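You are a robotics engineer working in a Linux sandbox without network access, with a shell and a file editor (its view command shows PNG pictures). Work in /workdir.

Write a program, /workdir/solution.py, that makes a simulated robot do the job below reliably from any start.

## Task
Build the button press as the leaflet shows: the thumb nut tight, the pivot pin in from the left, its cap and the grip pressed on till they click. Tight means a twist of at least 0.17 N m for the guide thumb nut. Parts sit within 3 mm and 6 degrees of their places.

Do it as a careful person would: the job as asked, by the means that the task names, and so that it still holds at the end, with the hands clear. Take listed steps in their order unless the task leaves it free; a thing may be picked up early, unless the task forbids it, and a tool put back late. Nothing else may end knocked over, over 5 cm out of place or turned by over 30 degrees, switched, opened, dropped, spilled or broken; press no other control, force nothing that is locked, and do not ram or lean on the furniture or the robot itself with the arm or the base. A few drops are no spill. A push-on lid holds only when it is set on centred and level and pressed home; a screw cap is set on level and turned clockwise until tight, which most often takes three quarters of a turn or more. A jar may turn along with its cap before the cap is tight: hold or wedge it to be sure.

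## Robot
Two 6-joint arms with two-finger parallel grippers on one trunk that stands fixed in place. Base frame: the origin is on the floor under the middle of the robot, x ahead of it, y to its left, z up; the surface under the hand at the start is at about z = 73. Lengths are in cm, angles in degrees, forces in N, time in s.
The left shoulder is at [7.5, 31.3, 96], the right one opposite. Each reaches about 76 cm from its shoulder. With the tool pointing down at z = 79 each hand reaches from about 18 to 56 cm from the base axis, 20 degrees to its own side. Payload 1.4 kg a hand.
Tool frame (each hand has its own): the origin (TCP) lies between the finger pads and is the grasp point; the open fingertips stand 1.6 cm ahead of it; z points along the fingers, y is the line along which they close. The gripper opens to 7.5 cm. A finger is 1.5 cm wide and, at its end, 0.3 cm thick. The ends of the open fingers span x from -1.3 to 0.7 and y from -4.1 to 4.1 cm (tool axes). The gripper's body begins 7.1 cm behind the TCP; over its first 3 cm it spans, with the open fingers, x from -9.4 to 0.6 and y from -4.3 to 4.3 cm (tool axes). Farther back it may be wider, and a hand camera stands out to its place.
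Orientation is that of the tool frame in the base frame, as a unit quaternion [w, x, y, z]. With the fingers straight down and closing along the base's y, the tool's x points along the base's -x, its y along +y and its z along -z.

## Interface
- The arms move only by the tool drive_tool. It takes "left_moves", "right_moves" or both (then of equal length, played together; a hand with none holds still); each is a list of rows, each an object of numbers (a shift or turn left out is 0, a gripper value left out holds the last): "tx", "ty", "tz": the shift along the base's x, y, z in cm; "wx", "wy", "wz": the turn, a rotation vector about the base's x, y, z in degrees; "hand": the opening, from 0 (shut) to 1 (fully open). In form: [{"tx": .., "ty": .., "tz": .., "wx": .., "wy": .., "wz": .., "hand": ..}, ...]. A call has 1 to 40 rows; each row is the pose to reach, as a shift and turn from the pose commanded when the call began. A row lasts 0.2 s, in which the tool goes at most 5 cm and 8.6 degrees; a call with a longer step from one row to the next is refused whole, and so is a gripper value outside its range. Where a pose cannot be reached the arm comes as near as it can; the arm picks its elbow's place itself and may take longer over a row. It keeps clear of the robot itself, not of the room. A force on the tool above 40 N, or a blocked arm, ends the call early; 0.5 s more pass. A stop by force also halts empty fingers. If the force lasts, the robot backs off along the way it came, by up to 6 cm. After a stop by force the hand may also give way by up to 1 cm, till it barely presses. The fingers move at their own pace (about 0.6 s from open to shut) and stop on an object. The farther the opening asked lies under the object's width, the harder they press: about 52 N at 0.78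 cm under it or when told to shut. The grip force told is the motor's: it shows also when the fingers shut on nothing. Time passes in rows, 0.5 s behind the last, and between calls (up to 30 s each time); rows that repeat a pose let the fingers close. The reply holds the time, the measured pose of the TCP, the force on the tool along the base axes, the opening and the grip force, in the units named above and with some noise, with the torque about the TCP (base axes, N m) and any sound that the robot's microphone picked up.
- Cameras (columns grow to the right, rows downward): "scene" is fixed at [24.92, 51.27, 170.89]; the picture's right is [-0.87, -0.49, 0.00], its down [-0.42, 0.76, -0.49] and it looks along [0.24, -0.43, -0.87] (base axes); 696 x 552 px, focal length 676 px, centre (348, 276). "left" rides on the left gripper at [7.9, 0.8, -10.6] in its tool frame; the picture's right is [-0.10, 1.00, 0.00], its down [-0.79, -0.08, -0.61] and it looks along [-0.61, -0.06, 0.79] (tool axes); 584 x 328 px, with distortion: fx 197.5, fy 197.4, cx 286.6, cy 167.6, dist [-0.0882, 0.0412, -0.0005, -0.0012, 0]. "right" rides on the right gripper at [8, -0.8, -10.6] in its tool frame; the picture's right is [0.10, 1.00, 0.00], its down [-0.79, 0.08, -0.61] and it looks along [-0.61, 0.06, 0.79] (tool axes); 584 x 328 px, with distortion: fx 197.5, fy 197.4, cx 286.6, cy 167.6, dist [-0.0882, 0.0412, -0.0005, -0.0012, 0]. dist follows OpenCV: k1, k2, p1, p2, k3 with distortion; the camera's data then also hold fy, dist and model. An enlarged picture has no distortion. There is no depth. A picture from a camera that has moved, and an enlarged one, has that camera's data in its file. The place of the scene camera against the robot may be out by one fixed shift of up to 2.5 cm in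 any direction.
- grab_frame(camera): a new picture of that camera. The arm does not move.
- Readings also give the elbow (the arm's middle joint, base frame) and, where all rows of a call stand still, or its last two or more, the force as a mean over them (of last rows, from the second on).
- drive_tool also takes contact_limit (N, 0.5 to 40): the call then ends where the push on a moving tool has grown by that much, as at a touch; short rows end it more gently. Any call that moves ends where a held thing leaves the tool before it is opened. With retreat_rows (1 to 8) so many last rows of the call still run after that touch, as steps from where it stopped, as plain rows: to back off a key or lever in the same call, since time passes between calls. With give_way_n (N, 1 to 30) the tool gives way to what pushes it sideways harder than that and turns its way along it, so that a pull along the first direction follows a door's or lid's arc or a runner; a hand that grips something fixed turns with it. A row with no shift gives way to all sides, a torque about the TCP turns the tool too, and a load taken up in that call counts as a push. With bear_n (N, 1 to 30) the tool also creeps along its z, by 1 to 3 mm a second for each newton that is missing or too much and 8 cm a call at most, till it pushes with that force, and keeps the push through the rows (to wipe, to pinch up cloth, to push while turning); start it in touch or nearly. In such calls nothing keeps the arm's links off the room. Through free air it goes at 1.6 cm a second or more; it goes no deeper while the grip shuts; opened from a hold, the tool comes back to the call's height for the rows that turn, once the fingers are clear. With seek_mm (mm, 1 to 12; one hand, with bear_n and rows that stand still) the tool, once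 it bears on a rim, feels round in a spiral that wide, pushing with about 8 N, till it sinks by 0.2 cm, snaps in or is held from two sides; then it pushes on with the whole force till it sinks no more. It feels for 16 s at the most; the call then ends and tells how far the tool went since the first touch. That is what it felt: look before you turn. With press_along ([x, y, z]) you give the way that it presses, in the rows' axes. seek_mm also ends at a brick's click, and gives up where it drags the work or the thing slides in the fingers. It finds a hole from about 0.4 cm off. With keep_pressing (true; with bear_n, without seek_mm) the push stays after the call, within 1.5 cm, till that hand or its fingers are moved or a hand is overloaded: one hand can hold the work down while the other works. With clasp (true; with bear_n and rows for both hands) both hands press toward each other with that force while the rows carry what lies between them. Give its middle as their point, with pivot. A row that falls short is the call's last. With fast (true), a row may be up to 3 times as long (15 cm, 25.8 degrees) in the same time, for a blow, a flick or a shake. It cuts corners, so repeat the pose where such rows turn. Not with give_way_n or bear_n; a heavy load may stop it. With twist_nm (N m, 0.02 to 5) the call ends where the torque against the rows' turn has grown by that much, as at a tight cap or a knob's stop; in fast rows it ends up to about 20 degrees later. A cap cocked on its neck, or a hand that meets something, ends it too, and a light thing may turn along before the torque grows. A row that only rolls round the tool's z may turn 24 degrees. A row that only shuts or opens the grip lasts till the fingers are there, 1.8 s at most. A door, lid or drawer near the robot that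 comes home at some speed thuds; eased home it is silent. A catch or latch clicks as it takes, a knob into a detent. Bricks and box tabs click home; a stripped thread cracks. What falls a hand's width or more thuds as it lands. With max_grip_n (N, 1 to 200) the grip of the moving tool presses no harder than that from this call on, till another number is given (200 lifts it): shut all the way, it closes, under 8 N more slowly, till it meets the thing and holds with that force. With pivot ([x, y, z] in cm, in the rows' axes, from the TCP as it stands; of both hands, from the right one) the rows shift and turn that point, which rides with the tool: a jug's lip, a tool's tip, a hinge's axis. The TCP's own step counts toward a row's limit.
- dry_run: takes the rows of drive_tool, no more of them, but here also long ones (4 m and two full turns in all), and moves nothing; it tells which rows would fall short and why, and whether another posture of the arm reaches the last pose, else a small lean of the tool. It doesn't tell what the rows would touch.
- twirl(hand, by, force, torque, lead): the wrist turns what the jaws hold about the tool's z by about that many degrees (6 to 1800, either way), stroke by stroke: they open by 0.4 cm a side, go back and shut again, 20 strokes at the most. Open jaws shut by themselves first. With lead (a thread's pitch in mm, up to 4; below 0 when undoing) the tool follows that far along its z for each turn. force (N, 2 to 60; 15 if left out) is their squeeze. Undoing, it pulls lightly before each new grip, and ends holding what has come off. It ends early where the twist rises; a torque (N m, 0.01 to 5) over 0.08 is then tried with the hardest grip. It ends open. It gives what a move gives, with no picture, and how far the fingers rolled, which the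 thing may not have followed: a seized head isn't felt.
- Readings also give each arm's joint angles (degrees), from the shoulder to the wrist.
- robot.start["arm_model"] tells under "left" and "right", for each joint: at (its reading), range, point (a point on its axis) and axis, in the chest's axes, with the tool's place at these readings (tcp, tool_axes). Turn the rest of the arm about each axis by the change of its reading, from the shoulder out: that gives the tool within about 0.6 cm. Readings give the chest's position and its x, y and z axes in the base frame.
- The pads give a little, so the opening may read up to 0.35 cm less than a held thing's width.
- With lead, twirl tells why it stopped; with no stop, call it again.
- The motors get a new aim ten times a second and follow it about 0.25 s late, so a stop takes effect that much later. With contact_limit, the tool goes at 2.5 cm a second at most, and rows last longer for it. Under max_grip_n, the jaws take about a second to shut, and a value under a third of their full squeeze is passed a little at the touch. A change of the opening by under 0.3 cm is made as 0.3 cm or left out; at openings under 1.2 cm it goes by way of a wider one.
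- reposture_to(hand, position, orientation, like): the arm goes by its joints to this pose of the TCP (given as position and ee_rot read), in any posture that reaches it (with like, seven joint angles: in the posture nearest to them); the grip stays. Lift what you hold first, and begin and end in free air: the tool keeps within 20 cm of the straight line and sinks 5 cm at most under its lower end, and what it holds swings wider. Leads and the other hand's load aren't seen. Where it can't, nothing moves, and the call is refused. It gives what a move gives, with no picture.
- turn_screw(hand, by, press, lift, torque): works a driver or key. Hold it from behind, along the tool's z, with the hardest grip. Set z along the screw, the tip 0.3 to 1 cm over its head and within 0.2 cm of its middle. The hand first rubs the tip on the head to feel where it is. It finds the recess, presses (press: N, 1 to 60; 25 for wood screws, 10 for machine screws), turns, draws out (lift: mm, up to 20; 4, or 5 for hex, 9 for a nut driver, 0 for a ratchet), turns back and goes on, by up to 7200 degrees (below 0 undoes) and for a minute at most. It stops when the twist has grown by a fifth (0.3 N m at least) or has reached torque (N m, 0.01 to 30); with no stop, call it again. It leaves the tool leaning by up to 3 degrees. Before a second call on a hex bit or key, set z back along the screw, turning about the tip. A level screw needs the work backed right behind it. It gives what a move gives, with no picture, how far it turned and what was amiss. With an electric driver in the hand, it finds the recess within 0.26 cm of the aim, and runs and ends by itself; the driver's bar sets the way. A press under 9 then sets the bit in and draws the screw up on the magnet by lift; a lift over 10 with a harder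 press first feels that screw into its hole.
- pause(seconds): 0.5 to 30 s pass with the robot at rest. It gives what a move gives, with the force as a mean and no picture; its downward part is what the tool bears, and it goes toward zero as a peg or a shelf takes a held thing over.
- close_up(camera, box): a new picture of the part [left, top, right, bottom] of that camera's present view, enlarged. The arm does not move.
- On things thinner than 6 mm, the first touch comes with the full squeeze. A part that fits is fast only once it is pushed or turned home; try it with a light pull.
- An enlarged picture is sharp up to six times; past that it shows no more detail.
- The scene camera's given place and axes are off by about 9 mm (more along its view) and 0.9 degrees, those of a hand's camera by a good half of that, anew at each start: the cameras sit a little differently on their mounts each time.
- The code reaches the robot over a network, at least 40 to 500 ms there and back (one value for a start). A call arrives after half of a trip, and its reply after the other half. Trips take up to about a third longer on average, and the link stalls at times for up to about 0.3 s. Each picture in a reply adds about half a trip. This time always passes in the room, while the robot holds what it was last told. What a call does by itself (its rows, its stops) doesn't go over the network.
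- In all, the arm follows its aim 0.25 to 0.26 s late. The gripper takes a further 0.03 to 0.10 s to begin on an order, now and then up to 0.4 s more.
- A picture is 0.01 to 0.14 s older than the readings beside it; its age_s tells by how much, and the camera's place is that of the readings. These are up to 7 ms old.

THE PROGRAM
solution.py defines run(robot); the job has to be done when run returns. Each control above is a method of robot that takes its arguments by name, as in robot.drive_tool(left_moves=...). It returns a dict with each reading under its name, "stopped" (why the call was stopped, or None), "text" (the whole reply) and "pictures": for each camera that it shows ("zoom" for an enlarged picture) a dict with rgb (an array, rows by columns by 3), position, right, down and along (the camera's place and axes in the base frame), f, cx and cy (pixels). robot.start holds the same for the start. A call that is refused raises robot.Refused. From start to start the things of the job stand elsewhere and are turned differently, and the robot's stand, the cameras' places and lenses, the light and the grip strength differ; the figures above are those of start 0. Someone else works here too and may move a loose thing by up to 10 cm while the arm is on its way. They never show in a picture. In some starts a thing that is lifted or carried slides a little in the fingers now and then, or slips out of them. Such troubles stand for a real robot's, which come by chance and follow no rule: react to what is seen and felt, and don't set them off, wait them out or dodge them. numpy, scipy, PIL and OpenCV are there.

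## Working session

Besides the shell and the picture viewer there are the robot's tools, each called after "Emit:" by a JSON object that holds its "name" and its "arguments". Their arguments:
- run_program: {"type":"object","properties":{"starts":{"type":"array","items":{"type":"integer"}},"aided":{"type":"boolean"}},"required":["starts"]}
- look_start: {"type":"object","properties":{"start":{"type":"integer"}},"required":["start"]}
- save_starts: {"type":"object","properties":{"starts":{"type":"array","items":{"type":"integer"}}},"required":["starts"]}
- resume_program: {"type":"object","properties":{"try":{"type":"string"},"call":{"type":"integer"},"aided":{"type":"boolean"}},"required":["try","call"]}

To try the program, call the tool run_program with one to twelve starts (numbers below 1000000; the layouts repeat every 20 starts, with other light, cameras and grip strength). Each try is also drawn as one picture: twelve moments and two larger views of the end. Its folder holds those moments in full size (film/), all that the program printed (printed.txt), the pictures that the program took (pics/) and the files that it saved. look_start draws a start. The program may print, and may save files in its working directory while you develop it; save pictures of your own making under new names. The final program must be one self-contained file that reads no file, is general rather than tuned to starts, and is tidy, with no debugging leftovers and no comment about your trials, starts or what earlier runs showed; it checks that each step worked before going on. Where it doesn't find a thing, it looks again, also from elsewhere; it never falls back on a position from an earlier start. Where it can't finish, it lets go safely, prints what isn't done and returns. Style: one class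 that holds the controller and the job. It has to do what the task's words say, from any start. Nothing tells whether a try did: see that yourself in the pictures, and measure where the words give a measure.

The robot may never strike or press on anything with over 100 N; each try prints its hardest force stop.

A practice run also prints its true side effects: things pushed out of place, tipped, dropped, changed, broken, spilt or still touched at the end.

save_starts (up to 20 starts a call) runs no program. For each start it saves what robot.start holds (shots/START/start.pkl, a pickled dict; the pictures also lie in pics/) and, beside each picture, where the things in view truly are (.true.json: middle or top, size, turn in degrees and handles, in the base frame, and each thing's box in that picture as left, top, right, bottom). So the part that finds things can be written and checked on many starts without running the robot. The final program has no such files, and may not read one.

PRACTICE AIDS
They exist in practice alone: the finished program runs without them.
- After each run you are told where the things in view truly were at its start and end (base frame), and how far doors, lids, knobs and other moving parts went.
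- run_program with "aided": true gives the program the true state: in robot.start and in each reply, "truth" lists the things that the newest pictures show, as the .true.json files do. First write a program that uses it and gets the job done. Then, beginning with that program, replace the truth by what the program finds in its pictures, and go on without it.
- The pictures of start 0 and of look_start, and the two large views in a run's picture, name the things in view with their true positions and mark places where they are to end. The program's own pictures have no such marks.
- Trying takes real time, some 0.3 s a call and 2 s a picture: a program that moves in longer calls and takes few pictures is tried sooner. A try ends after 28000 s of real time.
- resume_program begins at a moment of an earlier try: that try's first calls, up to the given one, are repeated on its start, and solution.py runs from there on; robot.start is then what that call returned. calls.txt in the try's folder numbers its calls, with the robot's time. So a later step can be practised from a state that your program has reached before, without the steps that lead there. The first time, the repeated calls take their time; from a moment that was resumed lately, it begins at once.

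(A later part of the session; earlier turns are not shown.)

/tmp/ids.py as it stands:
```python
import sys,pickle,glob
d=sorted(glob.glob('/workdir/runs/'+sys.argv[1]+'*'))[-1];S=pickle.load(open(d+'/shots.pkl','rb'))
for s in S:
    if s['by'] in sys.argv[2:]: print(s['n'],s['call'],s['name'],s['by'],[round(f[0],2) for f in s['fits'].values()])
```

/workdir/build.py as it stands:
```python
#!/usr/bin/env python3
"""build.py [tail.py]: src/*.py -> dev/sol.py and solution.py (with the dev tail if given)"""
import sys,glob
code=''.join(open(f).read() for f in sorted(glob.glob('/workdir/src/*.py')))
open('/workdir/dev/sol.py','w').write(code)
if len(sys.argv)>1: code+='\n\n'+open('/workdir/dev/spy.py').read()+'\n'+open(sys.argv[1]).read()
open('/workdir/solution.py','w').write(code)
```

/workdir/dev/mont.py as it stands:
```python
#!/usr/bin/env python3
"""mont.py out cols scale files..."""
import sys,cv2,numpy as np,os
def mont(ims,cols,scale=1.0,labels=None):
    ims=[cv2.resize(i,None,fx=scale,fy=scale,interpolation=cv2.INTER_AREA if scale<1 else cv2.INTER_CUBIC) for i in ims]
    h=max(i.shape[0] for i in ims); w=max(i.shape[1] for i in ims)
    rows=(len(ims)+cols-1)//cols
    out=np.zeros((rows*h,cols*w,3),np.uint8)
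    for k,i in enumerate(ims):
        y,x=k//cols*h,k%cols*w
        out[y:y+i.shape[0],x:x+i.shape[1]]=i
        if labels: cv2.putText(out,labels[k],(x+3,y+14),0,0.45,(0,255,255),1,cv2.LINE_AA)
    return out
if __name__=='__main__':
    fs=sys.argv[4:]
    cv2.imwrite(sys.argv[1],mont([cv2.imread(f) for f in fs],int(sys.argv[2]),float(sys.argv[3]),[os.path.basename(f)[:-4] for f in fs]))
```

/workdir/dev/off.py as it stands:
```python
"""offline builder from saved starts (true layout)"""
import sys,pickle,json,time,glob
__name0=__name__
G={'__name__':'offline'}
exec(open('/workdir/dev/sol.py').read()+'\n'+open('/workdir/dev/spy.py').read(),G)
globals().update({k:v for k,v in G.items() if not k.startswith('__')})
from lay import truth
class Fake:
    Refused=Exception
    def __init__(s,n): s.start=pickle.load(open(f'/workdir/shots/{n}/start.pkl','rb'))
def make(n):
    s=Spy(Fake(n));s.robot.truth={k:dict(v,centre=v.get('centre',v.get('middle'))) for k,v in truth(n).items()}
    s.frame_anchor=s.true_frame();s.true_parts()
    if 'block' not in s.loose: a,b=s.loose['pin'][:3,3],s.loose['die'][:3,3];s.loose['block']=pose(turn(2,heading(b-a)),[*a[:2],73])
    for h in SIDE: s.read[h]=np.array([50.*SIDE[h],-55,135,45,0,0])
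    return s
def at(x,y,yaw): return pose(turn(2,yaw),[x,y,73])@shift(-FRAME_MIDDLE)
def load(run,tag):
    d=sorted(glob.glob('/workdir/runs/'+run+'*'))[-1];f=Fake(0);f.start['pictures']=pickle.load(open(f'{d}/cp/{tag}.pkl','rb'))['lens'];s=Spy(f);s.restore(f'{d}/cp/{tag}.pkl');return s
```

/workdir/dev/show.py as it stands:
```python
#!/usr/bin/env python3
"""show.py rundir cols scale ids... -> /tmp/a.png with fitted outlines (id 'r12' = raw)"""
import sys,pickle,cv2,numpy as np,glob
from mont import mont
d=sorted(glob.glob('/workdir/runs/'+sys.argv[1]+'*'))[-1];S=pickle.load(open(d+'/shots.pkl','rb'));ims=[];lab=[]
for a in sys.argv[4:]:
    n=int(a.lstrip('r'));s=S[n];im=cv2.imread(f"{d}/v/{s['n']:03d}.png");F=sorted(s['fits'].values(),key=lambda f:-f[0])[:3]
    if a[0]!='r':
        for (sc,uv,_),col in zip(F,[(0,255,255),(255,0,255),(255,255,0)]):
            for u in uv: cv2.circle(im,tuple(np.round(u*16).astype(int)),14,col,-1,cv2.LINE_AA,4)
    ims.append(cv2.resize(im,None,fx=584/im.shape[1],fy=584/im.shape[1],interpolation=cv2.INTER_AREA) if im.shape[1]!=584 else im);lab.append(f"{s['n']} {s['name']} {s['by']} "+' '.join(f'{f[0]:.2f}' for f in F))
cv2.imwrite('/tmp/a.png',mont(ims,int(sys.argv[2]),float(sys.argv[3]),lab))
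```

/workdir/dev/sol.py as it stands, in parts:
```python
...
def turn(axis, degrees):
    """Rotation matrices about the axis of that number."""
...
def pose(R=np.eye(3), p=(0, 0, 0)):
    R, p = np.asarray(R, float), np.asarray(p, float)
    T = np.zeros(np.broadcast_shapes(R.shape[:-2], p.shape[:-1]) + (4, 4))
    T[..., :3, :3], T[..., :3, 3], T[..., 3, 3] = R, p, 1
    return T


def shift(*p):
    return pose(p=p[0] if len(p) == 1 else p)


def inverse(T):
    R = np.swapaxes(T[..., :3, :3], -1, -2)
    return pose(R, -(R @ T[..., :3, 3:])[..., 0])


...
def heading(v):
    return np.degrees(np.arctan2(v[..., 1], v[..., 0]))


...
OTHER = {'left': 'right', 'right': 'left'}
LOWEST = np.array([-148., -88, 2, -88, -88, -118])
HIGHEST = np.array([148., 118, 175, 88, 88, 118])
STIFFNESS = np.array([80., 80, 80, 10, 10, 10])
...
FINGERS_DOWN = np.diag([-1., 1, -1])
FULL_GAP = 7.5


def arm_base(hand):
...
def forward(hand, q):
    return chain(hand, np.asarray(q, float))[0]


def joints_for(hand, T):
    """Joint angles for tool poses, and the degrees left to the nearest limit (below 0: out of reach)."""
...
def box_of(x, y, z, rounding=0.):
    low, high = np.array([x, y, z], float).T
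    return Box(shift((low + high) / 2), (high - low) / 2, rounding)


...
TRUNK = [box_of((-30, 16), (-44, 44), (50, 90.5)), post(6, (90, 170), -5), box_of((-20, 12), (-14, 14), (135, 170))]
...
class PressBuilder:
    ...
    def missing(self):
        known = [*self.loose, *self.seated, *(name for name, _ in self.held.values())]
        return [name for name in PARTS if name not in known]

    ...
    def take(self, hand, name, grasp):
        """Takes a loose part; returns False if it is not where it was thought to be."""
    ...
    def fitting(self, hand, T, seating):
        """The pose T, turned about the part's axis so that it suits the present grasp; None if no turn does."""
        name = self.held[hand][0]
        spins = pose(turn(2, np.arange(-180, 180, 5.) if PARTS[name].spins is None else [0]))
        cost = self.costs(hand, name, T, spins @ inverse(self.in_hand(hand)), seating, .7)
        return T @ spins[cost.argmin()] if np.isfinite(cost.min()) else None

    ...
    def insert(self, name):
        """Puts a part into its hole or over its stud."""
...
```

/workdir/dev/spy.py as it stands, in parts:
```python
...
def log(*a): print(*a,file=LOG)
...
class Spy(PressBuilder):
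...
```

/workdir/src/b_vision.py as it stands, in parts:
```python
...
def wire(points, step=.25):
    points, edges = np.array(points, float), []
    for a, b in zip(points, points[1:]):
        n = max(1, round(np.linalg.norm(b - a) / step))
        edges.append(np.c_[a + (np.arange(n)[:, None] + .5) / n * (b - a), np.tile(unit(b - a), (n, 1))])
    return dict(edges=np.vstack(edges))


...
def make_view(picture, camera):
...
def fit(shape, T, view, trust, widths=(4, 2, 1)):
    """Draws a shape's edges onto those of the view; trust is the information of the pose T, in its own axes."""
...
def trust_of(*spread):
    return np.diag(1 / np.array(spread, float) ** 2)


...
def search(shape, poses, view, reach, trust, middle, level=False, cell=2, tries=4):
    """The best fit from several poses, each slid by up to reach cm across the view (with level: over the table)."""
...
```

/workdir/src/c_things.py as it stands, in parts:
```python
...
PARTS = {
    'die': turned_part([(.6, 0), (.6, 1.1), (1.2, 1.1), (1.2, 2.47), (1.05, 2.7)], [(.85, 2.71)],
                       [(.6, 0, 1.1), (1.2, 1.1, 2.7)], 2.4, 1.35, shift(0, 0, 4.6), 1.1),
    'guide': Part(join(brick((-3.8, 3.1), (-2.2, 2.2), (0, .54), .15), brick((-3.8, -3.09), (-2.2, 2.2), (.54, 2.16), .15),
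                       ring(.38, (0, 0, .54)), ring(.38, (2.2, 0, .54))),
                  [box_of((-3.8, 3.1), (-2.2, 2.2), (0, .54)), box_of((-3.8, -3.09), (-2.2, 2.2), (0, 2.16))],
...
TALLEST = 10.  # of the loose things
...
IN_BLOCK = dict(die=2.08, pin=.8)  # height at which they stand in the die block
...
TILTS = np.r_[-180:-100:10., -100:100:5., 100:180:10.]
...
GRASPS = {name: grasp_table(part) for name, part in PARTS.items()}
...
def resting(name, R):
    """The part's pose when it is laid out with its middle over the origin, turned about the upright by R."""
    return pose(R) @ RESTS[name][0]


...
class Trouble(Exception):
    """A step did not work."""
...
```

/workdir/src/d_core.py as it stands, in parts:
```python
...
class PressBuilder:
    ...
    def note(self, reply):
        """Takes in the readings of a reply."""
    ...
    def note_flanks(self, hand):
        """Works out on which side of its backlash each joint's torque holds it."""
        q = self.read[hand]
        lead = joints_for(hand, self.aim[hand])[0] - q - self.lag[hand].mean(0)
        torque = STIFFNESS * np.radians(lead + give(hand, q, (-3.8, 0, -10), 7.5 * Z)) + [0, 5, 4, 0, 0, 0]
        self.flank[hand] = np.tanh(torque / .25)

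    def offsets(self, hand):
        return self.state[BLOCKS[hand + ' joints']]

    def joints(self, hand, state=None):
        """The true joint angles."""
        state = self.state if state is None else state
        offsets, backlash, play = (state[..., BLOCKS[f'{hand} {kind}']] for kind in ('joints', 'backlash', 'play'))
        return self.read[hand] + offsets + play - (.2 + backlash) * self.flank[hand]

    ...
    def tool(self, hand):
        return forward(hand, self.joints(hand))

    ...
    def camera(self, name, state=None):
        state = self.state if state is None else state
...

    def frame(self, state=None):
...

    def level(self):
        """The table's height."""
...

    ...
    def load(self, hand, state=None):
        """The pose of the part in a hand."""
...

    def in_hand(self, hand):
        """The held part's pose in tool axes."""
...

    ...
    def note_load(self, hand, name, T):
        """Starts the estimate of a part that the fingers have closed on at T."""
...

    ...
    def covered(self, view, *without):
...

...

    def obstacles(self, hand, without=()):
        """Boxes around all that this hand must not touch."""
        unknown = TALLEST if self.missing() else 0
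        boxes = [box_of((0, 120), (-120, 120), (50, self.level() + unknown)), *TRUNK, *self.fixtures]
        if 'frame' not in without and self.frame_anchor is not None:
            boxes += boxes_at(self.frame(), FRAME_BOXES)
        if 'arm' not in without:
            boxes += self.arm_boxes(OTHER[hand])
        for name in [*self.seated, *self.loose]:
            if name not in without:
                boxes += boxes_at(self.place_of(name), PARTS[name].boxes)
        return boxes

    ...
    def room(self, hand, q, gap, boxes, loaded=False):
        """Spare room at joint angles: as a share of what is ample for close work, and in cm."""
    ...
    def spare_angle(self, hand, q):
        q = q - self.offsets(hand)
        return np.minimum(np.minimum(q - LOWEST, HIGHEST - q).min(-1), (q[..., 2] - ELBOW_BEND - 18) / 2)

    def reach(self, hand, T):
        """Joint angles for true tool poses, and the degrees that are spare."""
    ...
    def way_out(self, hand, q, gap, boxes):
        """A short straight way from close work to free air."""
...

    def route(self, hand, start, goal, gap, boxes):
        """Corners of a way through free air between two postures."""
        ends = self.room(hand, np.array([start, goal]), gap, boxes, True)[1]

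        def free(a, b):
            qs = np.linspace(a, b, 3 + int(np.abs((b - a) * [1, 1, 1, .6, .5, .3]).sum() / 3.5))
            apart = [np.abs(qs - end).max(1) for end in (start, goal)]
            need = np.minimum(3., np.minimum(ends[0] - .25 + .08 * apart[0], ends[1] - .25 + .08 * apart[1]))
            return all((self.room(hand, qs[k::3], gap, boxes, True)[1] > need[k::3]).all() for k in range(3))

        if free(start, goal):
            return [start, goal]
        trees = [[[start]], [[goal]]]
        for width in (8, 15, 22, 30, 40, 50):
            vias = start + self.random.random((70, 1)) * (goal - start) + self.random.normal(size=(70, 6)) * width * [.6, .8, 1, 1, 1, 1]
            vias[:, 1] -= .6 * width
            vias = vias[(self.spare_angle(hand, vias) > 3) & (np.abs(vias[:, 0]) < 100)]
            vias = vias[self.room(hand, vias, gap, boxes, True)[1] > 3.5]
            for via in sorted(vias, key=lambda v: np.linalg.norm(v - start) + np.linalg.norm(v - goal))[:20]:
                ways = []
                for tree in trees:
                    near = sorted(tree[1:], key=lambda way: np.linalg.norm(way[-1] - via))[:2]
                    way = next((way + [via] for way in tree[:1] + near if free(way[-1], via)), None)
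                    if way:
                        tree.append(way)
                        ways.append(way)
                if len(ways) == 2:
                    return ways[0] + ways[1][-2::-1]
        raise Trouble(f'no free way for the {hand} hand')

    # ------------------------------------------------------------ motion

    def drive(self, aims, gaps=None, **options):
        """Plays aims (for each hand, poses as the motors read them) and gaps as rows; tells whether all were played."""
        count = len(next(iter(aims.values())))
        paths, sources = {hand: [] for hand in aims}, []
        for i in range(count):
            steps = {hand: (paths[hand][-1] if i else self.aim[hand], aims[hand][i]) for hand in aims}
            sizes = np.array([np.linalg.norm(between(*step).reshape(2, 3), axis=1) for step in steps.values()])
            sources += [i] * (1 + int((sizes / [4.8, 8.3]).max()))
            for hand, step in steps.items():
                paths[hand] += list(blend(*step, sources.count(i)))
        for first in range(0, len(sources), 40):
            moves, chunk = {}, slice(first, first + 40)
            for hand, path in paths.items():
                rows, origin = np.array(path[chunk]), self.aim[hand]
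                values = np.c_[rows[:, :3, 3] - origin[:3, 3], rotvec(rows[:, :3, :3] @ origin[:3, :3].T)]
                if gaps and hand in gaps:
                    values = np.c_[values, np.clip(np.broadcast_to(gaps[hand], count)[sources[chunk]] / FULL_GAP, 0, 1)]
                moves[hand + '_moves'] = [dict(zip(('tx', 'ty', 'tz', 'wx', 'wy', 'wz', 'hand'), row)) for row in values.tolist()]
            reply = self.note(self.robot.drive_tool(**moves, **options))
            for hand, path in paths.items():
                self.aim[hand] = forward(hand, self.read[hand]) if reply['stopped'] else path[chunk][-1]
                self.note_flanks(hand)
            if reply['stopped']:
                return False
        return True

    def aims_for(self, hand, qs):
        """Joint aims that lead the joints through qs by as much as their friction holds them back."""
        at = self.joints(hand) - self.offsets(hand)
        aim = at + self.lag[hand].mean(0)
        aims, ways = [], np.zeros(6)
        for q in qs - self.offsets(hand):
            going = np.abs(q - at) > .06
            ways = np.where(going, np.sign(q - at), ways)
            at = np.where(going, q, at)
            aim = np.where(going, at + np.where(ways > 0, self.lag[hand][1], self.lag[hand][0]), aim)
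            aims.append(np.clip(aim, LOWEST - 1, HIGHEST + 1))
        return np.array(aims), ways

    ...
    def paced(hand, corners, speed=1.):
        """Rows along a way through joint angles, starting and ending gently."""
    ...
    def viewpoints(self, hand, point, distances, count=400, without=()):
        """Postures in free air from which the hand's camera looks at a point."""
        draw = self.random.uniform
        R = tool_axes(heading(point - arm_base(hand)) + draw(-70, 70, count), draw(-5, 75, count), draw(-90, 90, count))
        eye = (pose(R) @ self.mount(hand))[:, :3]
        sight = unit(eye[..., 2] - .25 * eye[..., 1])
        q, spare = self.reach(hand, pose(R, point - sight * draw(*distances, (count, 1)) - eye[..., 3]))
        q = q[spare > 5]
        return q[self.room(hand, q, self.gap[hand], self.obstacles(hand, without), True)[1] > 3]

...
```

View /tmp/a.png

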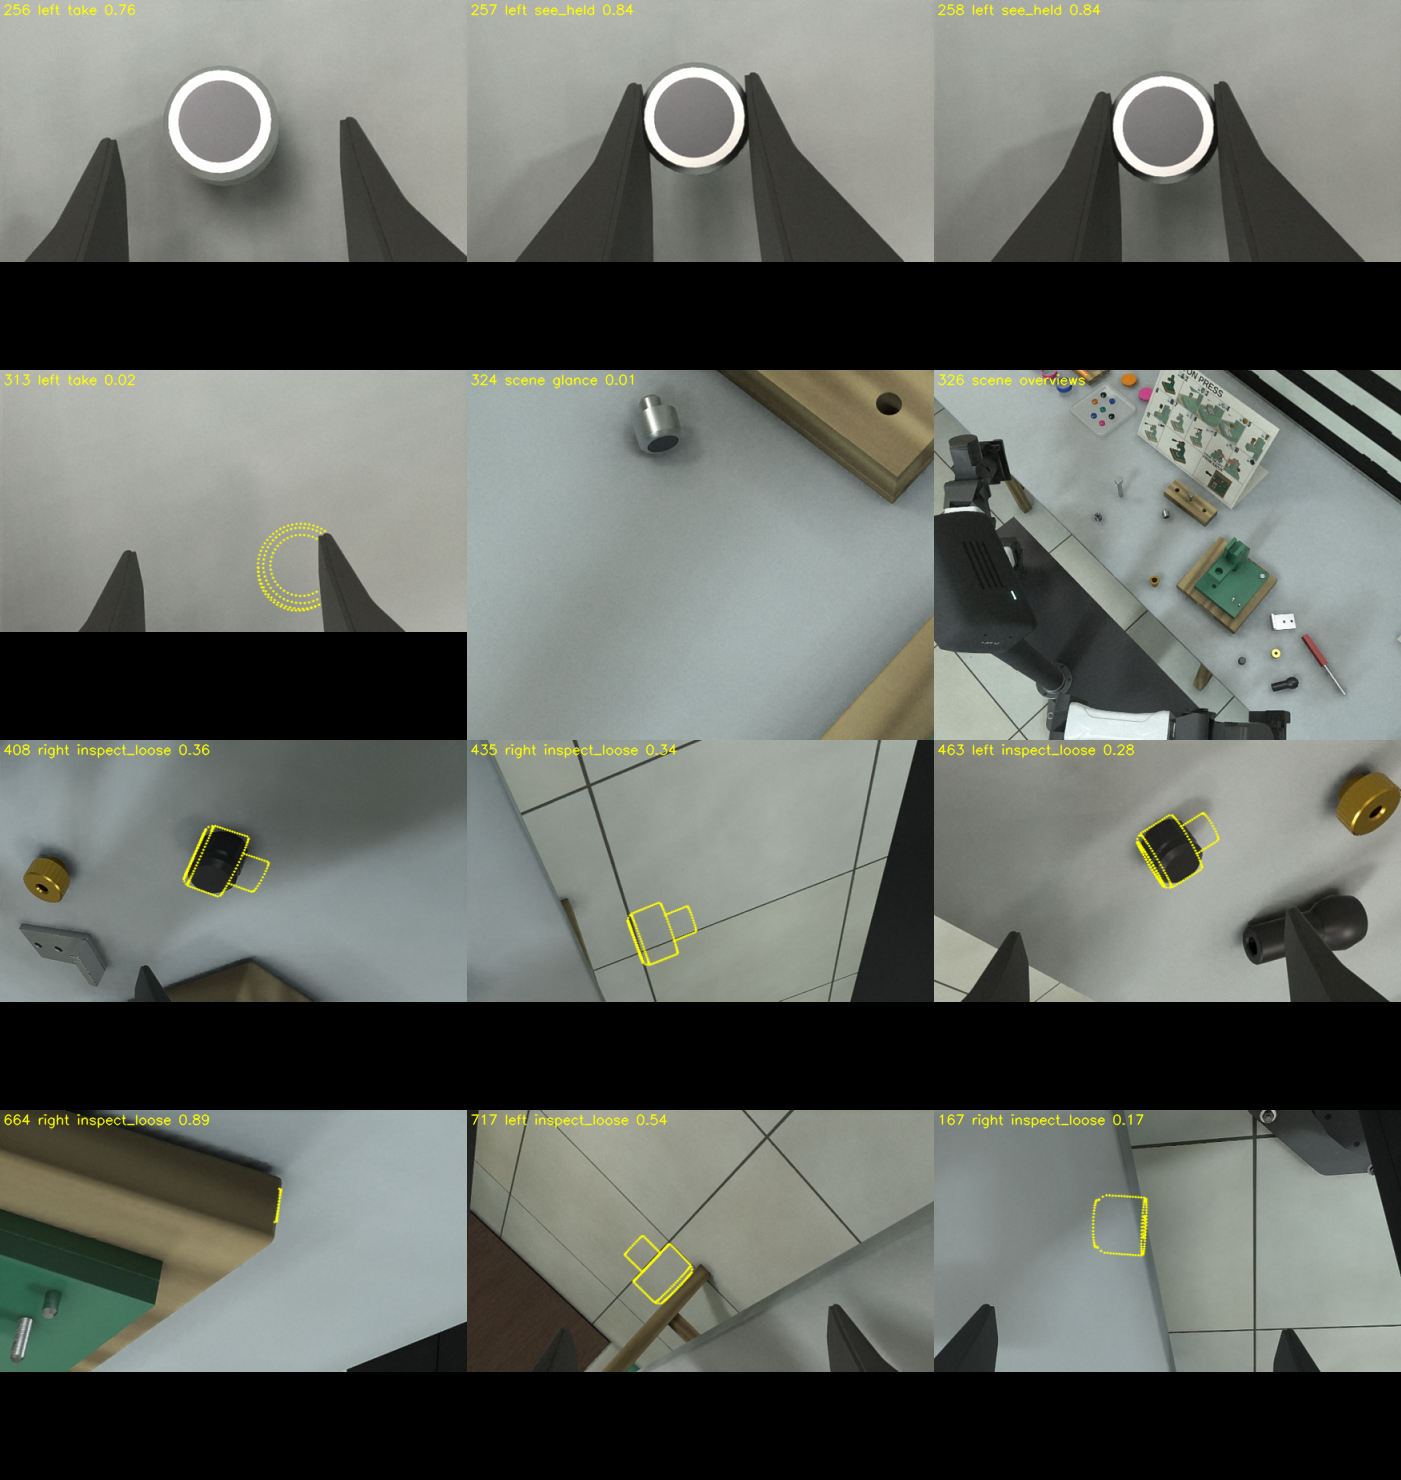

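```bash
cd /workdir; python /tmp/ids.py 038_start5 identify | awk '$1>326 && $1<360'; cd dev; python show.py 038_start5 4 0.6 327 328 329 330 331 332 333 334
```

```text
327 417 scene identify [0.08]
328 418 scene identify [0.1]
329 419 scene identify [0.13]
330 420 scene identify [0.33, 0.45]
331 421 scene identify [0.66, 0.65]
332 422 scene identify [0.35, 0.45]
333 423 scene identify [0.34, 0.47]
334 424 scene identify [0.3, 0.43]
335 425 scene identify [0.24, 0.27]
336 426 scene identify [0.22, 0.24]
337 427 scene identify [0.38, 0.47]
338 428 scene identify [0.27, 0.34]
339 429 scene identify [0.2, 0.25]
340 430 scene identify [0.23, 0.34]
341 431 scene identify [0.64, 0.68]
342 432 scene identify [0.21]
343 433 scene identify [0.21, 0.35]
344 434 scene identify [0.23, 0.25]
345 435 scene identify [0.26, 0.29]
346 436 scene identify [0.2, 0.2]
347 437 scene identify [0.19, 0.87]
348 438 scene identify [0.63, 0.62]
349 439 scene identify [0.14, 0.19]
350 440 scene identify [0.27, 0.56]
351 441 scene identify [0.19, 0.2]
352 442 scene identify [0.39, 0.4]
353 443 scene identify [0.39, 0.47]
354 444 scene identify []
355 445 scene identify []
358 450 right identify [0.4]
359 451 right identify [0.34]
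```

View /tmp/a.png

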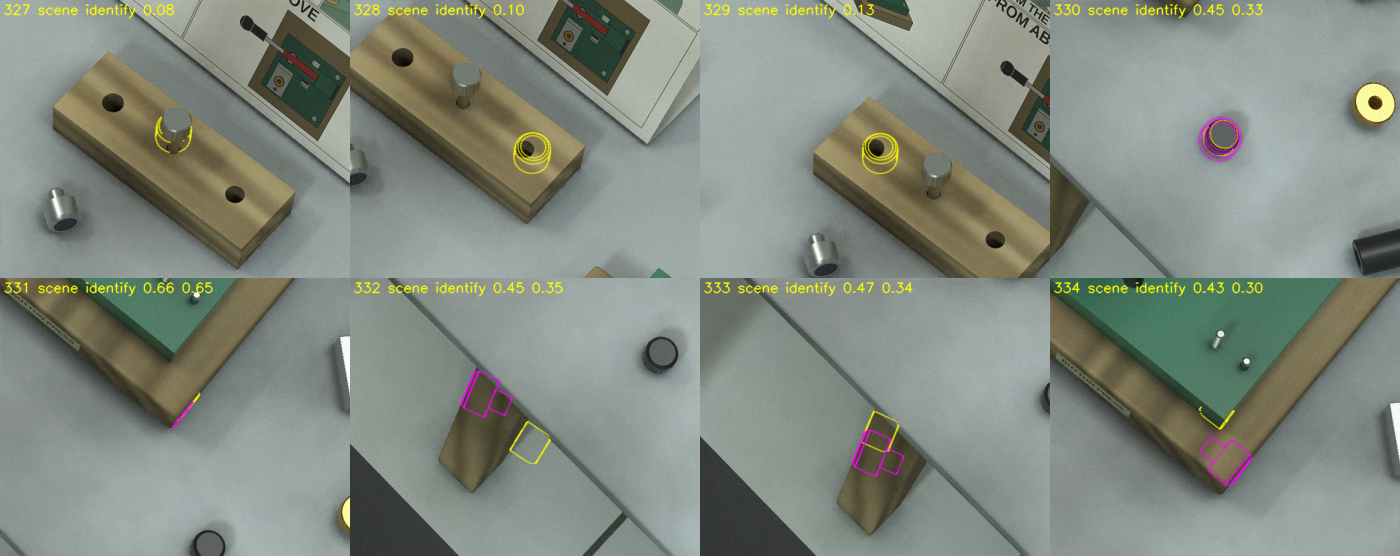

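```bash
cd /workdir; cat > dev/t17.py <<'E'
def run(robot):
    s=Spy(robot);h='right'
    def tell(tag): log(tag,'read',s.read[h].round(1),'aim',joints_for(h,s.aim[h])[0].round(1),'t',s.robot.t)
    def go(*qs):
        s.drive({h:forward(h,np.array(qs,float))})
    q0=np.array([-26.9,6.4,95.7,60,0,-27]);go(q0,q0,q0);tell('base')
    for j,v in ((3,89.5),(3,91),(3,93),(3,97),(3,110),(5,-121),(5,-125),(4,92),(4,-95)):
        q=q0.copy();q[j]=v;q1=q.copy();q1[0]-=8
        go(*np.linspace(q0,q,8),*np.linspace(q,q1,4),q1);tell(f'j{j}={v}')
        if 'out of reach' in s.reply['text']:
            r=s.reply
            try:
                r2=s.note(s.robot.reposture_to(hand=h,position=r[h+'_position'],orientation=r[h+'_ee_rot'],like=r[h+'_joint angles']));s.aim[h]=pose(Rotation.from_quat(np.roll(r[h+'_ee_rot'],-1)).as_matrix(),r[h+'_position']);tell('  repostured')
            except robot.Refused as e: log('refused',e);s.aim[h]=forward(h,s.read[h])
        go(*np.linspace(s.read[h],q0,8),q0,q0);tell('  back')
    log(list(s.reply.keys()))
E
python build.py dev/t17.py
```

```text
(no output)
```

Emit:
{"name": "run_program", "arguments": {"starts": [3]}}

```text
start 3: the program ran to its end; ended at 62 s after 28 calls; force stops 0; side effects: none; picture: runs/039_start3/film.png
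truly, at the start (base frame, cm): press frame middle [49.3, -12.7, 85.1], turned -87.0 degrees; lower die middle [45.3, 7.1, 76.4], turned -87.0 degrees; guide bush middle [34.0, 21.4, 74.8], turned -100.0 degrees; return spring middle [29.9, -4.2, 74.2], turned 41.0 degrees; press ram middle [52.9, 21.7, 78.0], turned 144.0 degrees; press lever middle [34.8, -25.6, 74.0], turned -2.0 degrees; pivot pin middle [45.1, 12.6, 77.0], turned -87.0 degrees; edge guide middle [39.9, -54.3, 74.1], turned -12.0 degrees; pivot cap middle [49.3, -30.1, 73.8], turned 38.0 degrees; lever grip middle [56.9, -38.7, 74.4], turned 19.0 degrees; guide thumb nut middle [32.7, -42.9, 73.9], turned -13.0 degrees; pink coat button middle [56.2, 48.2, 74.2], turned 146.0 degrees; die block middle [45.1, 12.6, 74.6], turned -87.0 degrees; blue coat button middle [56.3, 52.5, 74.2], turned -82.0 degrees; black coat button middle [60.5, 48.1, 74.2], turned 12.0 degrees; teal coat button middle [60.3, 52.4, 74.2], turned -28.0 degrees
truly, at the end (base frame, cm): press frame middle [49.3, -12.7, 85.1], turned -87.0 degrees; lower die middle [45.3, 7.1, 76.4], turned -87.0 degrees; guide bush middle [34.0, 21.4, 74.8], turned -100.0 degrees; return spring middle [29.9, -4.2, 74.2], turned 41.0 degrees; press ram middle [52.9, 21.7, 78.0], turned 144.0 degrees; press lever middle [34.8, -25.6, 74.0], turned -2.0 degrees; pivot pin middle [45.1, 12.6, 77.0], turned -87.0 degrees; edge guide middle [39.9, -54.3, 74.1], turned -12.0 degrees; pivot cap middle [49.3, -30.1, 73.8], turned 38.0 degrees; lever grip middle [56.9, -38.7, 74.4], turned 19.0 degrees; guide thumb nut middle [32.7, -42.9, 73.9], turned -13.0 degrees; pink coat button middle [56.2, 48.2, 74.2], turned 146.0 degrees; blue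 coat button middle [56.3, 52.5, 74.2], turned -82.0 degrees; black coat button middle [60.5, 48.1, 74.2], turned 12.0 degrees; die block middle [45.1, 12.6, 74.6], turned -87.0 degrees; teal coat button middle [60.3, 52.4, 74.2], turned -28.0 degrees
```

```bash
cd /workdir; cut -c1-260 runs/039_start3/log.txt
```

```text
base read [-27.1   5.7  96.8  60.1  -0.3 -26. ] aim [-26.9   6.4  95.7  60.   -0.  -27. ] t 2.4
   ! #2 drive_tool None ['right hand out of reach, approached as far as the arm can: row 8 (row 8: joint 4 at its end (1 is at the shoulder); short by 0.7 cm and 2.0 degrees)']
j3=89.5 read [-26.7   6.   96.1  87.3  -0.6 -27.2] aim [-34.9   6.4  95.7  89.5   0.  -27. ] t 4.6
  repostured read [-26.7   6.   96.1  87.3  -0.7 -27.1] aim [-26.7   6.   96.1  87.3  -0.6 -27.2] t 5.3
  back read [-26.6   6.1  96.   60.8   0.  -27.2] aim [-26.9   6.4  95.7  60.    0.  -27. ] t 7.9
   ! #5 drive_tool None ['right hand out of reach, approached as far as the arm can: row 8 (row 8: joint 4 at its end (1 is at the shoulder); short by 1.4 cm and 3.0 degrees)']
j3=91 read [-27.    6.3  95.7  87.1  -0.3 -27.1] aim [-34.9   6.4  95.7  91.   -0.  -27. ] t 10.1
  repostured read [-26.7   6.3  95.7  87.1  -0.4 -27.1] aim [-27.    6.3  95.7  87.1  -0.3 -27.1] t 10.8
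  back read [-26.6   6.3  95.7  60.6   0.  -27.1] aim [-26.9   6.4  95.7  60.    0.  -27. ] t 13.4
   ! #8 drive_tool None ['right hand out of reach, approached as far as the arm can: row 8 (row 8: joint 4 at its end (1 is at the shoulder); short by 2.2 cm and 5.0 degrees)']
j3=93 read [-26.8   6.3  95.7  87.2  -0.4 -27.2] aim [-34.9   6.4  95.7  93.    0.  -27. ] t 15.5
  repostured read [-26.9   6.3  95.8  87.2  -0.6 -27.2] aim [-26.8   6.3  95.7  87.2  -0.4 -27.2] t 16.3
  back read [-26.7   6.2  95.8  60.4   0.1 -27.1] aim [-26.9   6.4  95.7  60.   -0.  -27. ] t 18.9
   ! #11 drive_tool None ['right hand out of reach, approached as far as the arm can: row 7 (row 7: joint 4 at its end (1 is at the shoulder); short by 1.4 cm and 3.0 degrees)']
j3=97 read [-26.8   6.2  96.   87.2  -0.4 -27. ] aim [-34.9   6.4  95.7  97.   -0.  -27. ] t 20.8
  repostured read [-26.9   6.2  95.9  87.2  -0.5 -27. ] aim [-26.8   6.2  96.   87.2  -0.4 -27. ] t 21.6
  back read [-26.9   6.5  95.6  60.6   0.2 -26.9] aim [-26.9   6.4  95.7  60.   -0.  -27. ] t 24.2
   ! #14 drive_tool None ['right hand out of reach, approached as far as the arm can: row 6 (row 6: joint 4 at its end (1 is at the shoulder); short by 3.2 cm and 7.0 degrees)']
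j3=110 read [-26.9   6.4  96.2  87.1  -0.3 -27. ] aim [-34.9   6.4  95.7 110.   -0.  -27. ] t 25.9
  repostured read [-26.9   6.4  96.2  87.1  -0.4 -27. ] aim [-26.9   6.4  96.2  87.1  -0.3 -27. ] t 26.7
  back read [-26.8   6.4  96.1  60.7   0.2 -27.1] aim [-26.9   6.4  95.7  60.    0.  -27. ] t 29.3
   ! #17 drive_tool None ['right hand out of reach, approached as far as the arm can: row 15 (row 15: joint 6 at its end (1 is at the shoulder); short by 0.2 cm and 3.0 degrees)']
j5=-121 read [ -27.     6.4   96.    60.2    0.2 -117.1] aim [ -34.9    6.4   95.7   60.    -0.  -121. ] t 32.8
  repostured read [ -26.9    6.4   96.    60.2    0.2 -117. ] aim [ -27.     6.4   96.    60.2    0.2 -117.1] t 33.6
  back read [-26.9   6.4  96.   60.1   0.2 -27.3] aim [-26.9   6.4  95.7  60.   -0.  -27. ] t 37.5
   ! #20 drive_tool None ['right hand out of reach, approached as far as the arm can: row 15 (row 15: joint 6 at its end (1 is at the shoulder); short by 0.5 cm and 7.0 degrees)']
j5=-125 read [ -27.1    6.4   95.9   60.1    0.  -117.4] aim [ -34.9    6.4   95.7   60.    -0.  -125. ] t 41.1
  repostured read [ -27.1    6.4   95.9   60.1    0.  -117.4] aim [ -27.1    6.4   95.9   60.1    0.  -117.4] t 41.9
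  back read [-27.    6.4  95.9  60.    0.1 -27.3] aim [-26.9   6.4  95.7  60.   -0.  -27. ] t 45.9
   ! #23 drive_tool None ['right hand out of reach, approached as far as the arm can: row 15 (row 15: joint 5 at its end (1 is at the shoulder); short by 1.0 cm and 4.0 degrees)']
j4=92 read [-26.4   5.9  95.   59.8  86.9 -28. ] aim [-34.9  22.8 108.  211.3  88.  153. ] t 49.4
  repostured read [-26.3   6.1  94.8  61.8  86.9 -26.4] aim [-26.4   5.9  95.   59.8  86.9 -28. ] t 50.2
  back read [-26.9   6.   95.7  58.7   0.5 -27.3] aim [-26.9   6.4  95.7  60.   -0.  -27. ] t 54.2
   ! #26 drive_tool None ['right hand out of reach, approached as far as the arm can: row 15 (row 15: joint 5 at its end (1 is at the shoulder); short by 2.0 cm and 7.0 degrees)']
j4=-95 read [-26.5   6.5  95.1  62.5 -87.3 -29. ] aim [-34.9  22.8 108.  211.3 -85.  153. ] t 57.7
  repostured read [-26.4   6.5  94.9  61.9 -87.2 -28.4] aim [-26.5   6.5  95.1  62.5 -87.3 -29. ] t 58.5
  back read [-26.8   6.8  95.3  61.   -0.5 -27.3] aim [-26.9   6.4  95.7  60.    0.  -27. ] t 62.5
['stopped', 'text', 't', 'left_position', 'left_ee_rot', 'left_ft_force', 'left_mean force', 'left_torque', 'left_finger_gap', 'left_gripper_force', 'left_joint angles', 'left_elbow', 'right_position', 'right_ee_rot', 'right_ft_force', 'right_mean force', 'rig
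```

```bash
cd /workdir; python - <<'E'
import pickle
s=pickle.load(open('shots/0/start.pkl','rb'));m=s['arm_model']['left']
print([ (j['at'],j['range']) for j in m['joints']] if isinstance(m,dict) and 'joints' in m else m)
E
cat dev/surv.py; cat dev/lay.py | head -30; ls shots | tr '\n' ' '
```

```text
{'at': [-39.51, 4.19, 0.0, 97.94, 77.62, 90.64, -39.18], 'range': [[-148.0, 173.0], [-88.0, 118.0], [0.0, 0.0], [2.0, 175.0], [-88.0, 88.0], [2.0, 178.0], [-118.0, 118.0]], 'point': [[6.0, 30.0, -4.09], [7.54, 31.27, 0.0], [7.54, 31.27, 0.0], [9.03, 32.5, 26.33], [28.49, 48.54, 27.04], [31.56, 51.08, 19.66], [28.49, 48.6, 16.12]], 'axis': [[0.0, 0.0, -1.0], [-0.6362, 0.7715, 0.0], [0.0, 0.0, 0.0], [-0.6362, 0.7715, 0.0], [-0.6362, 0.7715, 0.0], [0.7715, 0.6362, 0.0042], [0.0038, -0.0113, 0.9999]], 'slides': [False, False, False, False, False, False, False], 'tcp': [24.04, 48.72, 3.03], 'tool_axes': [[-1.0, -0.0058, 0.0038], [-0.0057, 0.9999, 0.0113], [-0.0038, 0.0113, -0.9999]]}
import sys;sys.path.insert(0,'/workdir/dev')
from emu import *
from mont import mont
def one(n):
    cv2.setNumThreads(1)
    s=emu(n);v=s.look('scene');T,near=s.spot_frame(v);s.frame_anchor=pose(turn(2,heading(T[:3,0])),[*T[:2,3],TABLE]);ok=s.see_frame(near,2.)
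    D=s.true.frame()@inverse(s.frame());txt=''
    for k in ([int(a) for a in sys.argv[1]]):
        s.loose={};cam=s.goto(k);t0=time.process_time();v=s.look(cam);F=[];idf=s.sort_out;calls=[0];lk=s.look
        def ident(f): F.extend((w,m,T) for w,T,m in f);return idf(f)
        def look(*a): calls[0]+=1;return lk(*a)
        s.sort_out=ident;s.look=look;s.seek(v);del s.sort_out,s.look
        txt+=f'{n} {cam} {time.process_time()-t0:.0f}s {calls[0]}p: ';tol=3.5 if k==0 else 9
        def err(name,T): return np.linalg.norm((apply((D if k==0 else np.eye(4))@T,middle_of(name))-apply(s.true.loose[name],middle_of(name)))[:2]) if name in s.true.loose else 0
        for name in PARTS:
            good=max([w for w,m,T in F if m==name and err(name,T)<tol],default=0);bad=max([w for w,m,T in F if m==name and err(name,T)>=tol],default=0)
            txt+=f"{name} {good*100:.0f}/{bad*100:.0f}"+('?' if name not in s.loose else '!!' if err(name,s.loose[name])>tol else '')+' '
        txt+='\n'
    v=s.covered(v);im=np.ascontiguousarray(v['rgb'][...,::-1])
    for name,T in s.loose.items():
        for u in project(v,apply(T,outline(PARTS[name].shape,T,dict(v,cover=NOTHING))[::2,:3])): cv2.circle(im,tuple(u.round().astype(int)),0,(0,255,255))
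        cv2.putText(im,name,tuple(project(v,T[:3,3]).astype(int)+8),0,.5,(0,0,255),1)
    for b in s.fixtures_in(v): c=b.pose[:3,3]-b.half;cv2.line(im,*[tuple(project(v,c+d*Y).astype(int)) for d in (0,8)],(255,0,255),2)
    return txt,im
from multiprocessing import Pool
S=[int(a) for a in sys.argv[2:]] or STARTS
R=Pool(2).map(one,S,1);print(''.join(r[0] for r in R))
cv2.imwrite('/tmp/a.png',mont([r[1] for r in R],4,.7 if sys.argv[1][-1]=='0' else .83,[str(i) for i in S]))
import json,glob,numpy as np,cv2
def truth(n):
    T={}
    for f in sorted(glob.glob(f'/workdir/shots/{n}/pics/*.true.json')):
        d=json.load(open(f));d=d if isinstance(d,list) else d.get('things',d)
        for t in d: T[t['name']]=t
    return T
if __name__=='__main__':
    from mont import mont
    ims=[]
    for n in range(20):
        T=truth(n);im=np.full((230,390,3),255,np.uint8)
        P=lambda p:(int((60-p[1])*3),int((95-p[0])*3))
        for k,t in T.items():
            c=t.get('centre',t.get('middle'));s=t['size'];a=np.radians(t.get('yaw',t.get('turn',0)) or 0)
            R=np.array([[np.cos(a),-np.sin(a)],[np.sin(a),np.cos(a)]])
            pts=np.array([P(c[:2]+R@np.array([x*s[0],y*s[1]])/2) for x,y in[(-1,-1),(1,-1),(1,1),(-1,1)]])
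            col={'press frame':(0,140,0),'die block':(0,100,200),'press lever':(0,0,255)}.get(k,(0,0,0))
            cv2.polylines(im,[pts],True,col,1)
            if k=='press frame': cv2.line(im,P(c),P(c[:2]+R@[0,-10]),col,2)
            elif k!='die block': cv2.putText(im,k.split()[-1][:3],P(c),0,.35,(200,0,0),1)
        for y in(-30,30): cv2.ellipse(im,P((6,y)),(159,159),0,180,360,(200,200,200),1)
        cv2.putText(im,str(n),(3,15),0,.6,(0,0,255),2);cv2.rectangle(im,(0,0),(389,229),(0,0,0),1);ims.append(im)
    cv2.imwrite('/tmp/a.png',mont(ims,4));print(sorted({k for n in range(20) for k in truth(n)}));print(truth(0)['press frame'])
0 1 10 11 12 13 14 15 16 17 18 19 2 3 4 5 6 7 8 9 
```

```bash
cd /workdir; cat > /tmp/ed.py <<'E'
import re,glob
def sub(old,new,count=1):
    hits=[f for f in sorted(glob.glob('/workdir/src/*.py')) if old in open(f).read()]
    assert len(hits)>=1,('not found',old[:80])
    n=sum(open(f).read().count(old) for f in hits)
    assert count is None or n==count,('count',n,old[:80])
    for f in hits:
        t=open(f).read();open(f,'w').write(t.replace(old,new))
def method(name,new):
    """replace a method (or remove it if new is empty)"""
    for f in sorted(glob.glob('/workdir/src/*.py')):
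        t=open(f).read();m=re.search(r'^(    @staticmethod\n)?    def '+name+r'\(.*?(?=^    (?:def |@|# -----)|^def |^class |\Z)',t,re.S|re.M)
        if m:
            tail=m.group(0)[len(m.group(0).rstrip('\n')):]
            open(f,'w').write(t[:m.start()]+(new.strip('\n')+tail if new else '')+t[m.end():]);return
    raise AssertionError(name)
def after(name,new):
    for f in sorted(glob.glob('/workdir/src/*.py')):
        t=open(f).read();m=re.search(r'^    def '+name+r'\(.*?(?=^    (?:def |@|# -----)|^def |^class |\Z)',t,re.S|re.M)
        if m:
            body=m.group(0).rstrip('\n');tail=m.group(0)[len(body):]
            open(f,'w').write(t[:m.start()]+body+'\n\n'+new.strip('\n')+tail+t[m.end():]);return
    raise AssertionError(name)
E
cp /tmp/ed.py dev/ed.py
cat > /tmp/e1.py <<'E'
import sys;sys.path.insert(0,'/workdir/dev')
from ed import *
sub("[-148., -88, 2, -88, -88, -118]","[-147., -87, 3, -87, -87, -117]")
sub("[148., 118, 175, 88, 88, 118]","[147., 117, 174, 87, 87, 117]")
sub("LOWEST - 1, HIGHEST + 1","LOWEST, HIGHEST",2)
sub("""            for hand, path in paths.items():
                self.aim[hand] = forward(hand, self.read[hand]) if reply['stopped'] else path[chunk][-1]
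                self.note_flanks(hand)
            if reply['stopped']:
                return False
        return True
""","""            short = 'out of reach' in reply['text']
            for hand, path in paths.items():
                self.aim[hand] = forward(hand, self.read[hand]) if reply['stopped'] or short else path[chunk][-1]
                if short:
                    self.aim_here(hand, reply)
                self.note_flanks(hand)
            if reply['stopped'] or short:
                return False
        return True

    def aim_here(self, hand, reply):
        \"\"\"Makes the pose that a reply tells of the commanded one.\"\"\"
        try:
            self.note(self.robot.reposture_to(hand=hand, position=reply[hand + '_position'], orientation=reply[hand + '_ee_rot'],
                                              like=reply[hand + '_joint angles']))
        except self.robot.Refused:
            self.aim[hand] = forward(hand, self.read[hand] + self.lag[hand].mean(0))
""")
sub("""        unknown = TALLEST if self.missing() else 0
        boxes = [box_of((0, 120), (-120, 120), (50, self.level() + unknown)), *TRUNK, *self.fixtures]
""","""        boxes = [box_of((0, 120), (-120, 120), (50, self.level())), *TRUNK, *self.fixtures]
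""")
after('obstacles','''
    def unknown(self):
        """The room that things not yet found may take."""
        return [box_of((0, 120), (-120, 120), (50, self.level() + TALLEST))] if self.missing() else []
''')
sub("self.gap[hand], self.obstacles(hand, without), True)[1] > 3]","self.gap[hand], self.obstacles(hand, without) + self.unknown(), True)[1] > 3]")
method('route','''
    def route(self, hand, start, goal, gap, boxes):
        """Corners of a way through free air between two postures, found by trees that grow from both ends."""
        ends = np.array([start, goal])
        worlds = [(world, self.room(hand, ends, gap, world, True)[1]) for world in (boxes, self.unknown()) if world]
        margin = 3.

        def advance(a, b):
            """The farthest posture on the straight way from a to b up to which there is room."""
            qs = np.linspace(a, b, 3 + int(np.abs((b - a) * SWEEP).sum() / 3.5))
            for first in range(1, len(qs), 12):
                part = qs[first:first + 12]
                gain = margin ** 2 / 120 * np.abs(part[:, None] - ends).max(2) - .25
                free = np.all([self.room(hand, part, gap, world, True)[1] > np.minimum(margin, (at_ends + gain).min(1))
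                               for world, at_ends in worlds], 0)
                if not free.all():
                    return qs[max(first + free.argmin() - 2, 0)]
            return b

        def straightened(way):
            for last in range(len(way) - 1, 0, -1):
                if last == 1 or advance(way[0], way[last]) is way[last]:
                    return way[:1] + straightened(way[last:])
            return way

        if advance(start, goal) is goal:
            return [start, goal]
        trees = [[start]], [[goal]]
        for attempt in range(700):
            margin, width = max(3 - attempt / 200, 1.2), min(12 + attempt / 4, 45)
            via = start + self.random.random() * (goal - start) + width * (self.random.normal(size=6) - [0, .5, 0, 0, 0, 0])
            via, ways = np.clip(via, np.maximum(LOWEST + 5, [-100, -90, 36, -90, -90, -120]), np.minimum(HIGHEST - 5, [100] + [180] * 5)), []
            for tree in trees[::(-1) ** attempt]:
                way = min(tree, key=lambda way: np.sum(((way[-1] - via) * SWEEP) ** 2))
                reached = advance(way[-1], via)
                if reached is not via and np.abs(reached - way[-1]).max() < 2:
                    break
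                tree.append(way + [reached])
                ways.append(tree[-1])
                via = reached
            if len(ways) == 2 and ways[0][-1] is ways[1][-1]:
                out, back = ways[::(-1) ** attempt]
                way = straightened(out + back[-2::-1])
                way = [q for a, b in zip(way, way[1:]) for q in np.linspace(a, b, 4)[:3]] + [goal]
                return straightened(straightened(way[::-1])[::-1])
        raise Trouble(f'no free way for the {hand} hand')
''')
sub("FULL_GAP = 7.5\n","FULL_GAP = 7.5\nSWEEP = np.array([1, 1, 1, .6, .5, .3])  # how far each joint swings the hand\n")
E
python /tmp/e1.py; python build.py; cat > /tmp/r.py <<'E'
import sys;sys.path.insert(0,'/workdir/dev')
from off import *
for run in ('038_start0','038_start5'):
  s=load(run,'home');s.faint=set()
  for k in s.loose: s.loose[k][2,3]=s.level()+resting(k,np.eye(3))[2,3]+IN_BLOCK.get(k,0)
  h='left';a=np.array([-28.,57,77,53,39,-79]) if run[-1]=='0' else np.array([-6.,53,88,36,-40,90]);s.read[h]=a-s.offsets(h)
  g=GRASPS['die'][list(TILTS).index(-40),0];s.loose.pop('die');s.note_load(h,'die',s.tool(h)@inverse(g))
  seat=s.fitting(h,s.frame()@PARTS['die'].seat,True);q=s.reach(h,seat@shift(0,0,2.1)@inverse(s.in_hand(h)))[0];B=s.obstacles(h)
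  o=[s.way_out(h,x,2.3,B)[-1] for x in (s.joints(h),q)]
  for k in range(5):
    t=time.time()
    try: w=s.route(h,*o,2.3,B);d=np.vstack([np.linspace(a,b,30) for a,b in zip(w,w[1:])]);print(len(w),len(s.paced(h,w)),s.room(h,d,2.3,B,True)[1].min().round(2),round(time.time()-t,1))
    except Trouble as e: print(e,time.time()-t)
  print(np.array(w).round())
E
export OMP_NUM_THREADS=1 OPENBLAS_NUM_THREADS=1; python /tmp/r.py
```

```text
5 24 2.31 0.3
5 23 2.31 0.3
5 30 2.31 0.5
4 30 2.31 0.3
6 29 2.31 0.5
[[-28.  56.  77.  55.  39. -79.]
 [-29.  55.  73.  62.  42. -72.]
 [-22.  42.  87.  68.  52. -65.]
 [-66.   1.  95.  14.  29. -79.]
 [-70.  42.  90.  37.  34. -98.]
 [-68.  49.  84.  43.  40. -97.]]
4 38 2.31 0.4
5 36 2.3 0.5
4 35 2.31 0.5
4 41 2.31 0.3
3 37 2.31 0.4
[[ -6.  53.  88.  36. -40.  90.]
 [-59.  21.  90.  73. -18. -54.]
 [-66.  63.  56.  57.  40. -96.]]
```

```bash
cd /workdir; cat dev/emu.py; cat > /tmp/tf.py <<'E'
import sys;sys.path.insert(0,'/workdir/dev')
from off import *
for n in range(20):
    s=make(n);v=dict(make_view(s.lens['scene'],s.camera('scene')),name='scene');v=s.covered(v,'arms')
    edge=wire([(0,-60,0),(0,45,0)],1.);out=[]
    for x in np.arange(18.,38):
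        m=max((fit(edge,pose(turn(2,a),(x,0,73)),v,trust_of(1,.01,.01,.01,.01,3),(3,2,1)) for a in (-4,-2,0,2,4)),key=lambda m:m.score)
        if m.score>.3: out.append((round(float(m.pose[0,3]),1),round(float(heading(m.pose[:3,0]))),round(m.score,2)))
    print(n,sorted(set(out))[-5:],'nearest part',round(min(T[0,3] for T in s.loose.values()),1))
E
python /tmp/tf.py
```

```text
"""offline survey emulation from runs/037*"""
from off import *
class Emu:
    Refused=Exception
    def __init__(s,n):
        s.d=pickle.load(open(f'/workdir/runs/037_start{n}/survey.pkl','rb'));s.start=dict(pickle.load(open(f'/workdir/shots/{n%20}/start.pkl','rb')),pictures=s.d['lens']);s.k=0
    def close_up(s,camera,box):
        tiles=s.d['tiles'][s.k][2];p0=tiles[0][1];H,W=p0['rgb'].shape[:2]
        if list(box)==tiles[0][0]: return dict(text='',pictures=dict(zoom=p0))
        L=s.d['lens'][camera];z=W/(box[2]-box[0]);m=(np.array([box[0]+box[2],box[1]+box[3]])/2-[L['cx'],L['cy']])/L['f'];r=m.copy();k1,k2=L.get('dist',(0,0))[:2]
        for _ in range(9): q=r@r;r=m/(1+k1*q+k2*q*q)
        f=L['f']*z;cx,cy=W/2-f*r[0],H/2-f*r[1];u,v=np.meshgrid((np.arange(W)+.5-cx)/f,(np.arange(H)+.5-cy)/f);out=np.zeros((H,W,3),np.uint8)
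        for _,p in tiles:
            x,y=np.float32(u*p['f']+p['cx']-.5),np.float32(v*p['f']+p['cy']-.5);ok=(x>-.6)&(y>-.6)&(x<W-.4)&(y<H-.4)
            if ok.any(): out[ok]=cv2.remap(p['rgb'],x,y,cv2.INTER_LINEAR,borderMode=cv2.BORDER_REPLICATE)[ok]
        return dict(text='',pictures=dict(zoom=dict(p0,rgb=out,f=f,cx=cx,cy=cy)))
STARTS=[21,22,25,26,27,28,30,33,34,36,37,39]
def emu(n):
    r=Emu(n);s=PressBuilder(r);s.mounts=s.mounts
    def goto(k):
        r.k=k;cam,read,tiles=r.d['tiles'][k];s.read=dict(read);s.gap={h:7.5 for h in SIDE}
        if cam in SIDE: s.mounts[cam]=inverse(forward(cam,read[cam]))@s.told_camera(tiles[0][1])
        return cam
    s.goto=goto;goto(0);t=make(n%20);t.robot.truth.update(r.d['truth']);t.true_parts();s.true=t;return sTraceback (most recent call last):
  File "/tmp/tf.py", line 7, in <module>
    m=max((fit(edge,pose(turn(2,a),(x,0,73)),v,trust_of(1,.01,.01,.01,.01,3),(3,2,1)) for a in (-4,-2,0,2,4)),key=lambda m:m.score)
  File "/tmp/tf.py", line 7, in <genexpr>
    m=max((fit(edge,pose(turn(2,a),(x,0,73)),v,trust_of(1,.01,.01,.01,.01,3),(3,2,1)) for a in (-4,-2,0,2,4)),key=lambda m:m.score)
           ~~~^^^^^^^^^^^^^^^^^^^^^^^^^^^^^^^^^^^^^^^^^^^^^^^^^^^^^^^^^^^^^^^^^^^^^^^
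  File "<string>", line 2430, in fit
  File "<string>", line 438, in fit
  File "<string>", line 397, in outline
  File "<string>", line 343, in contour
KeyError: 'cones'
```

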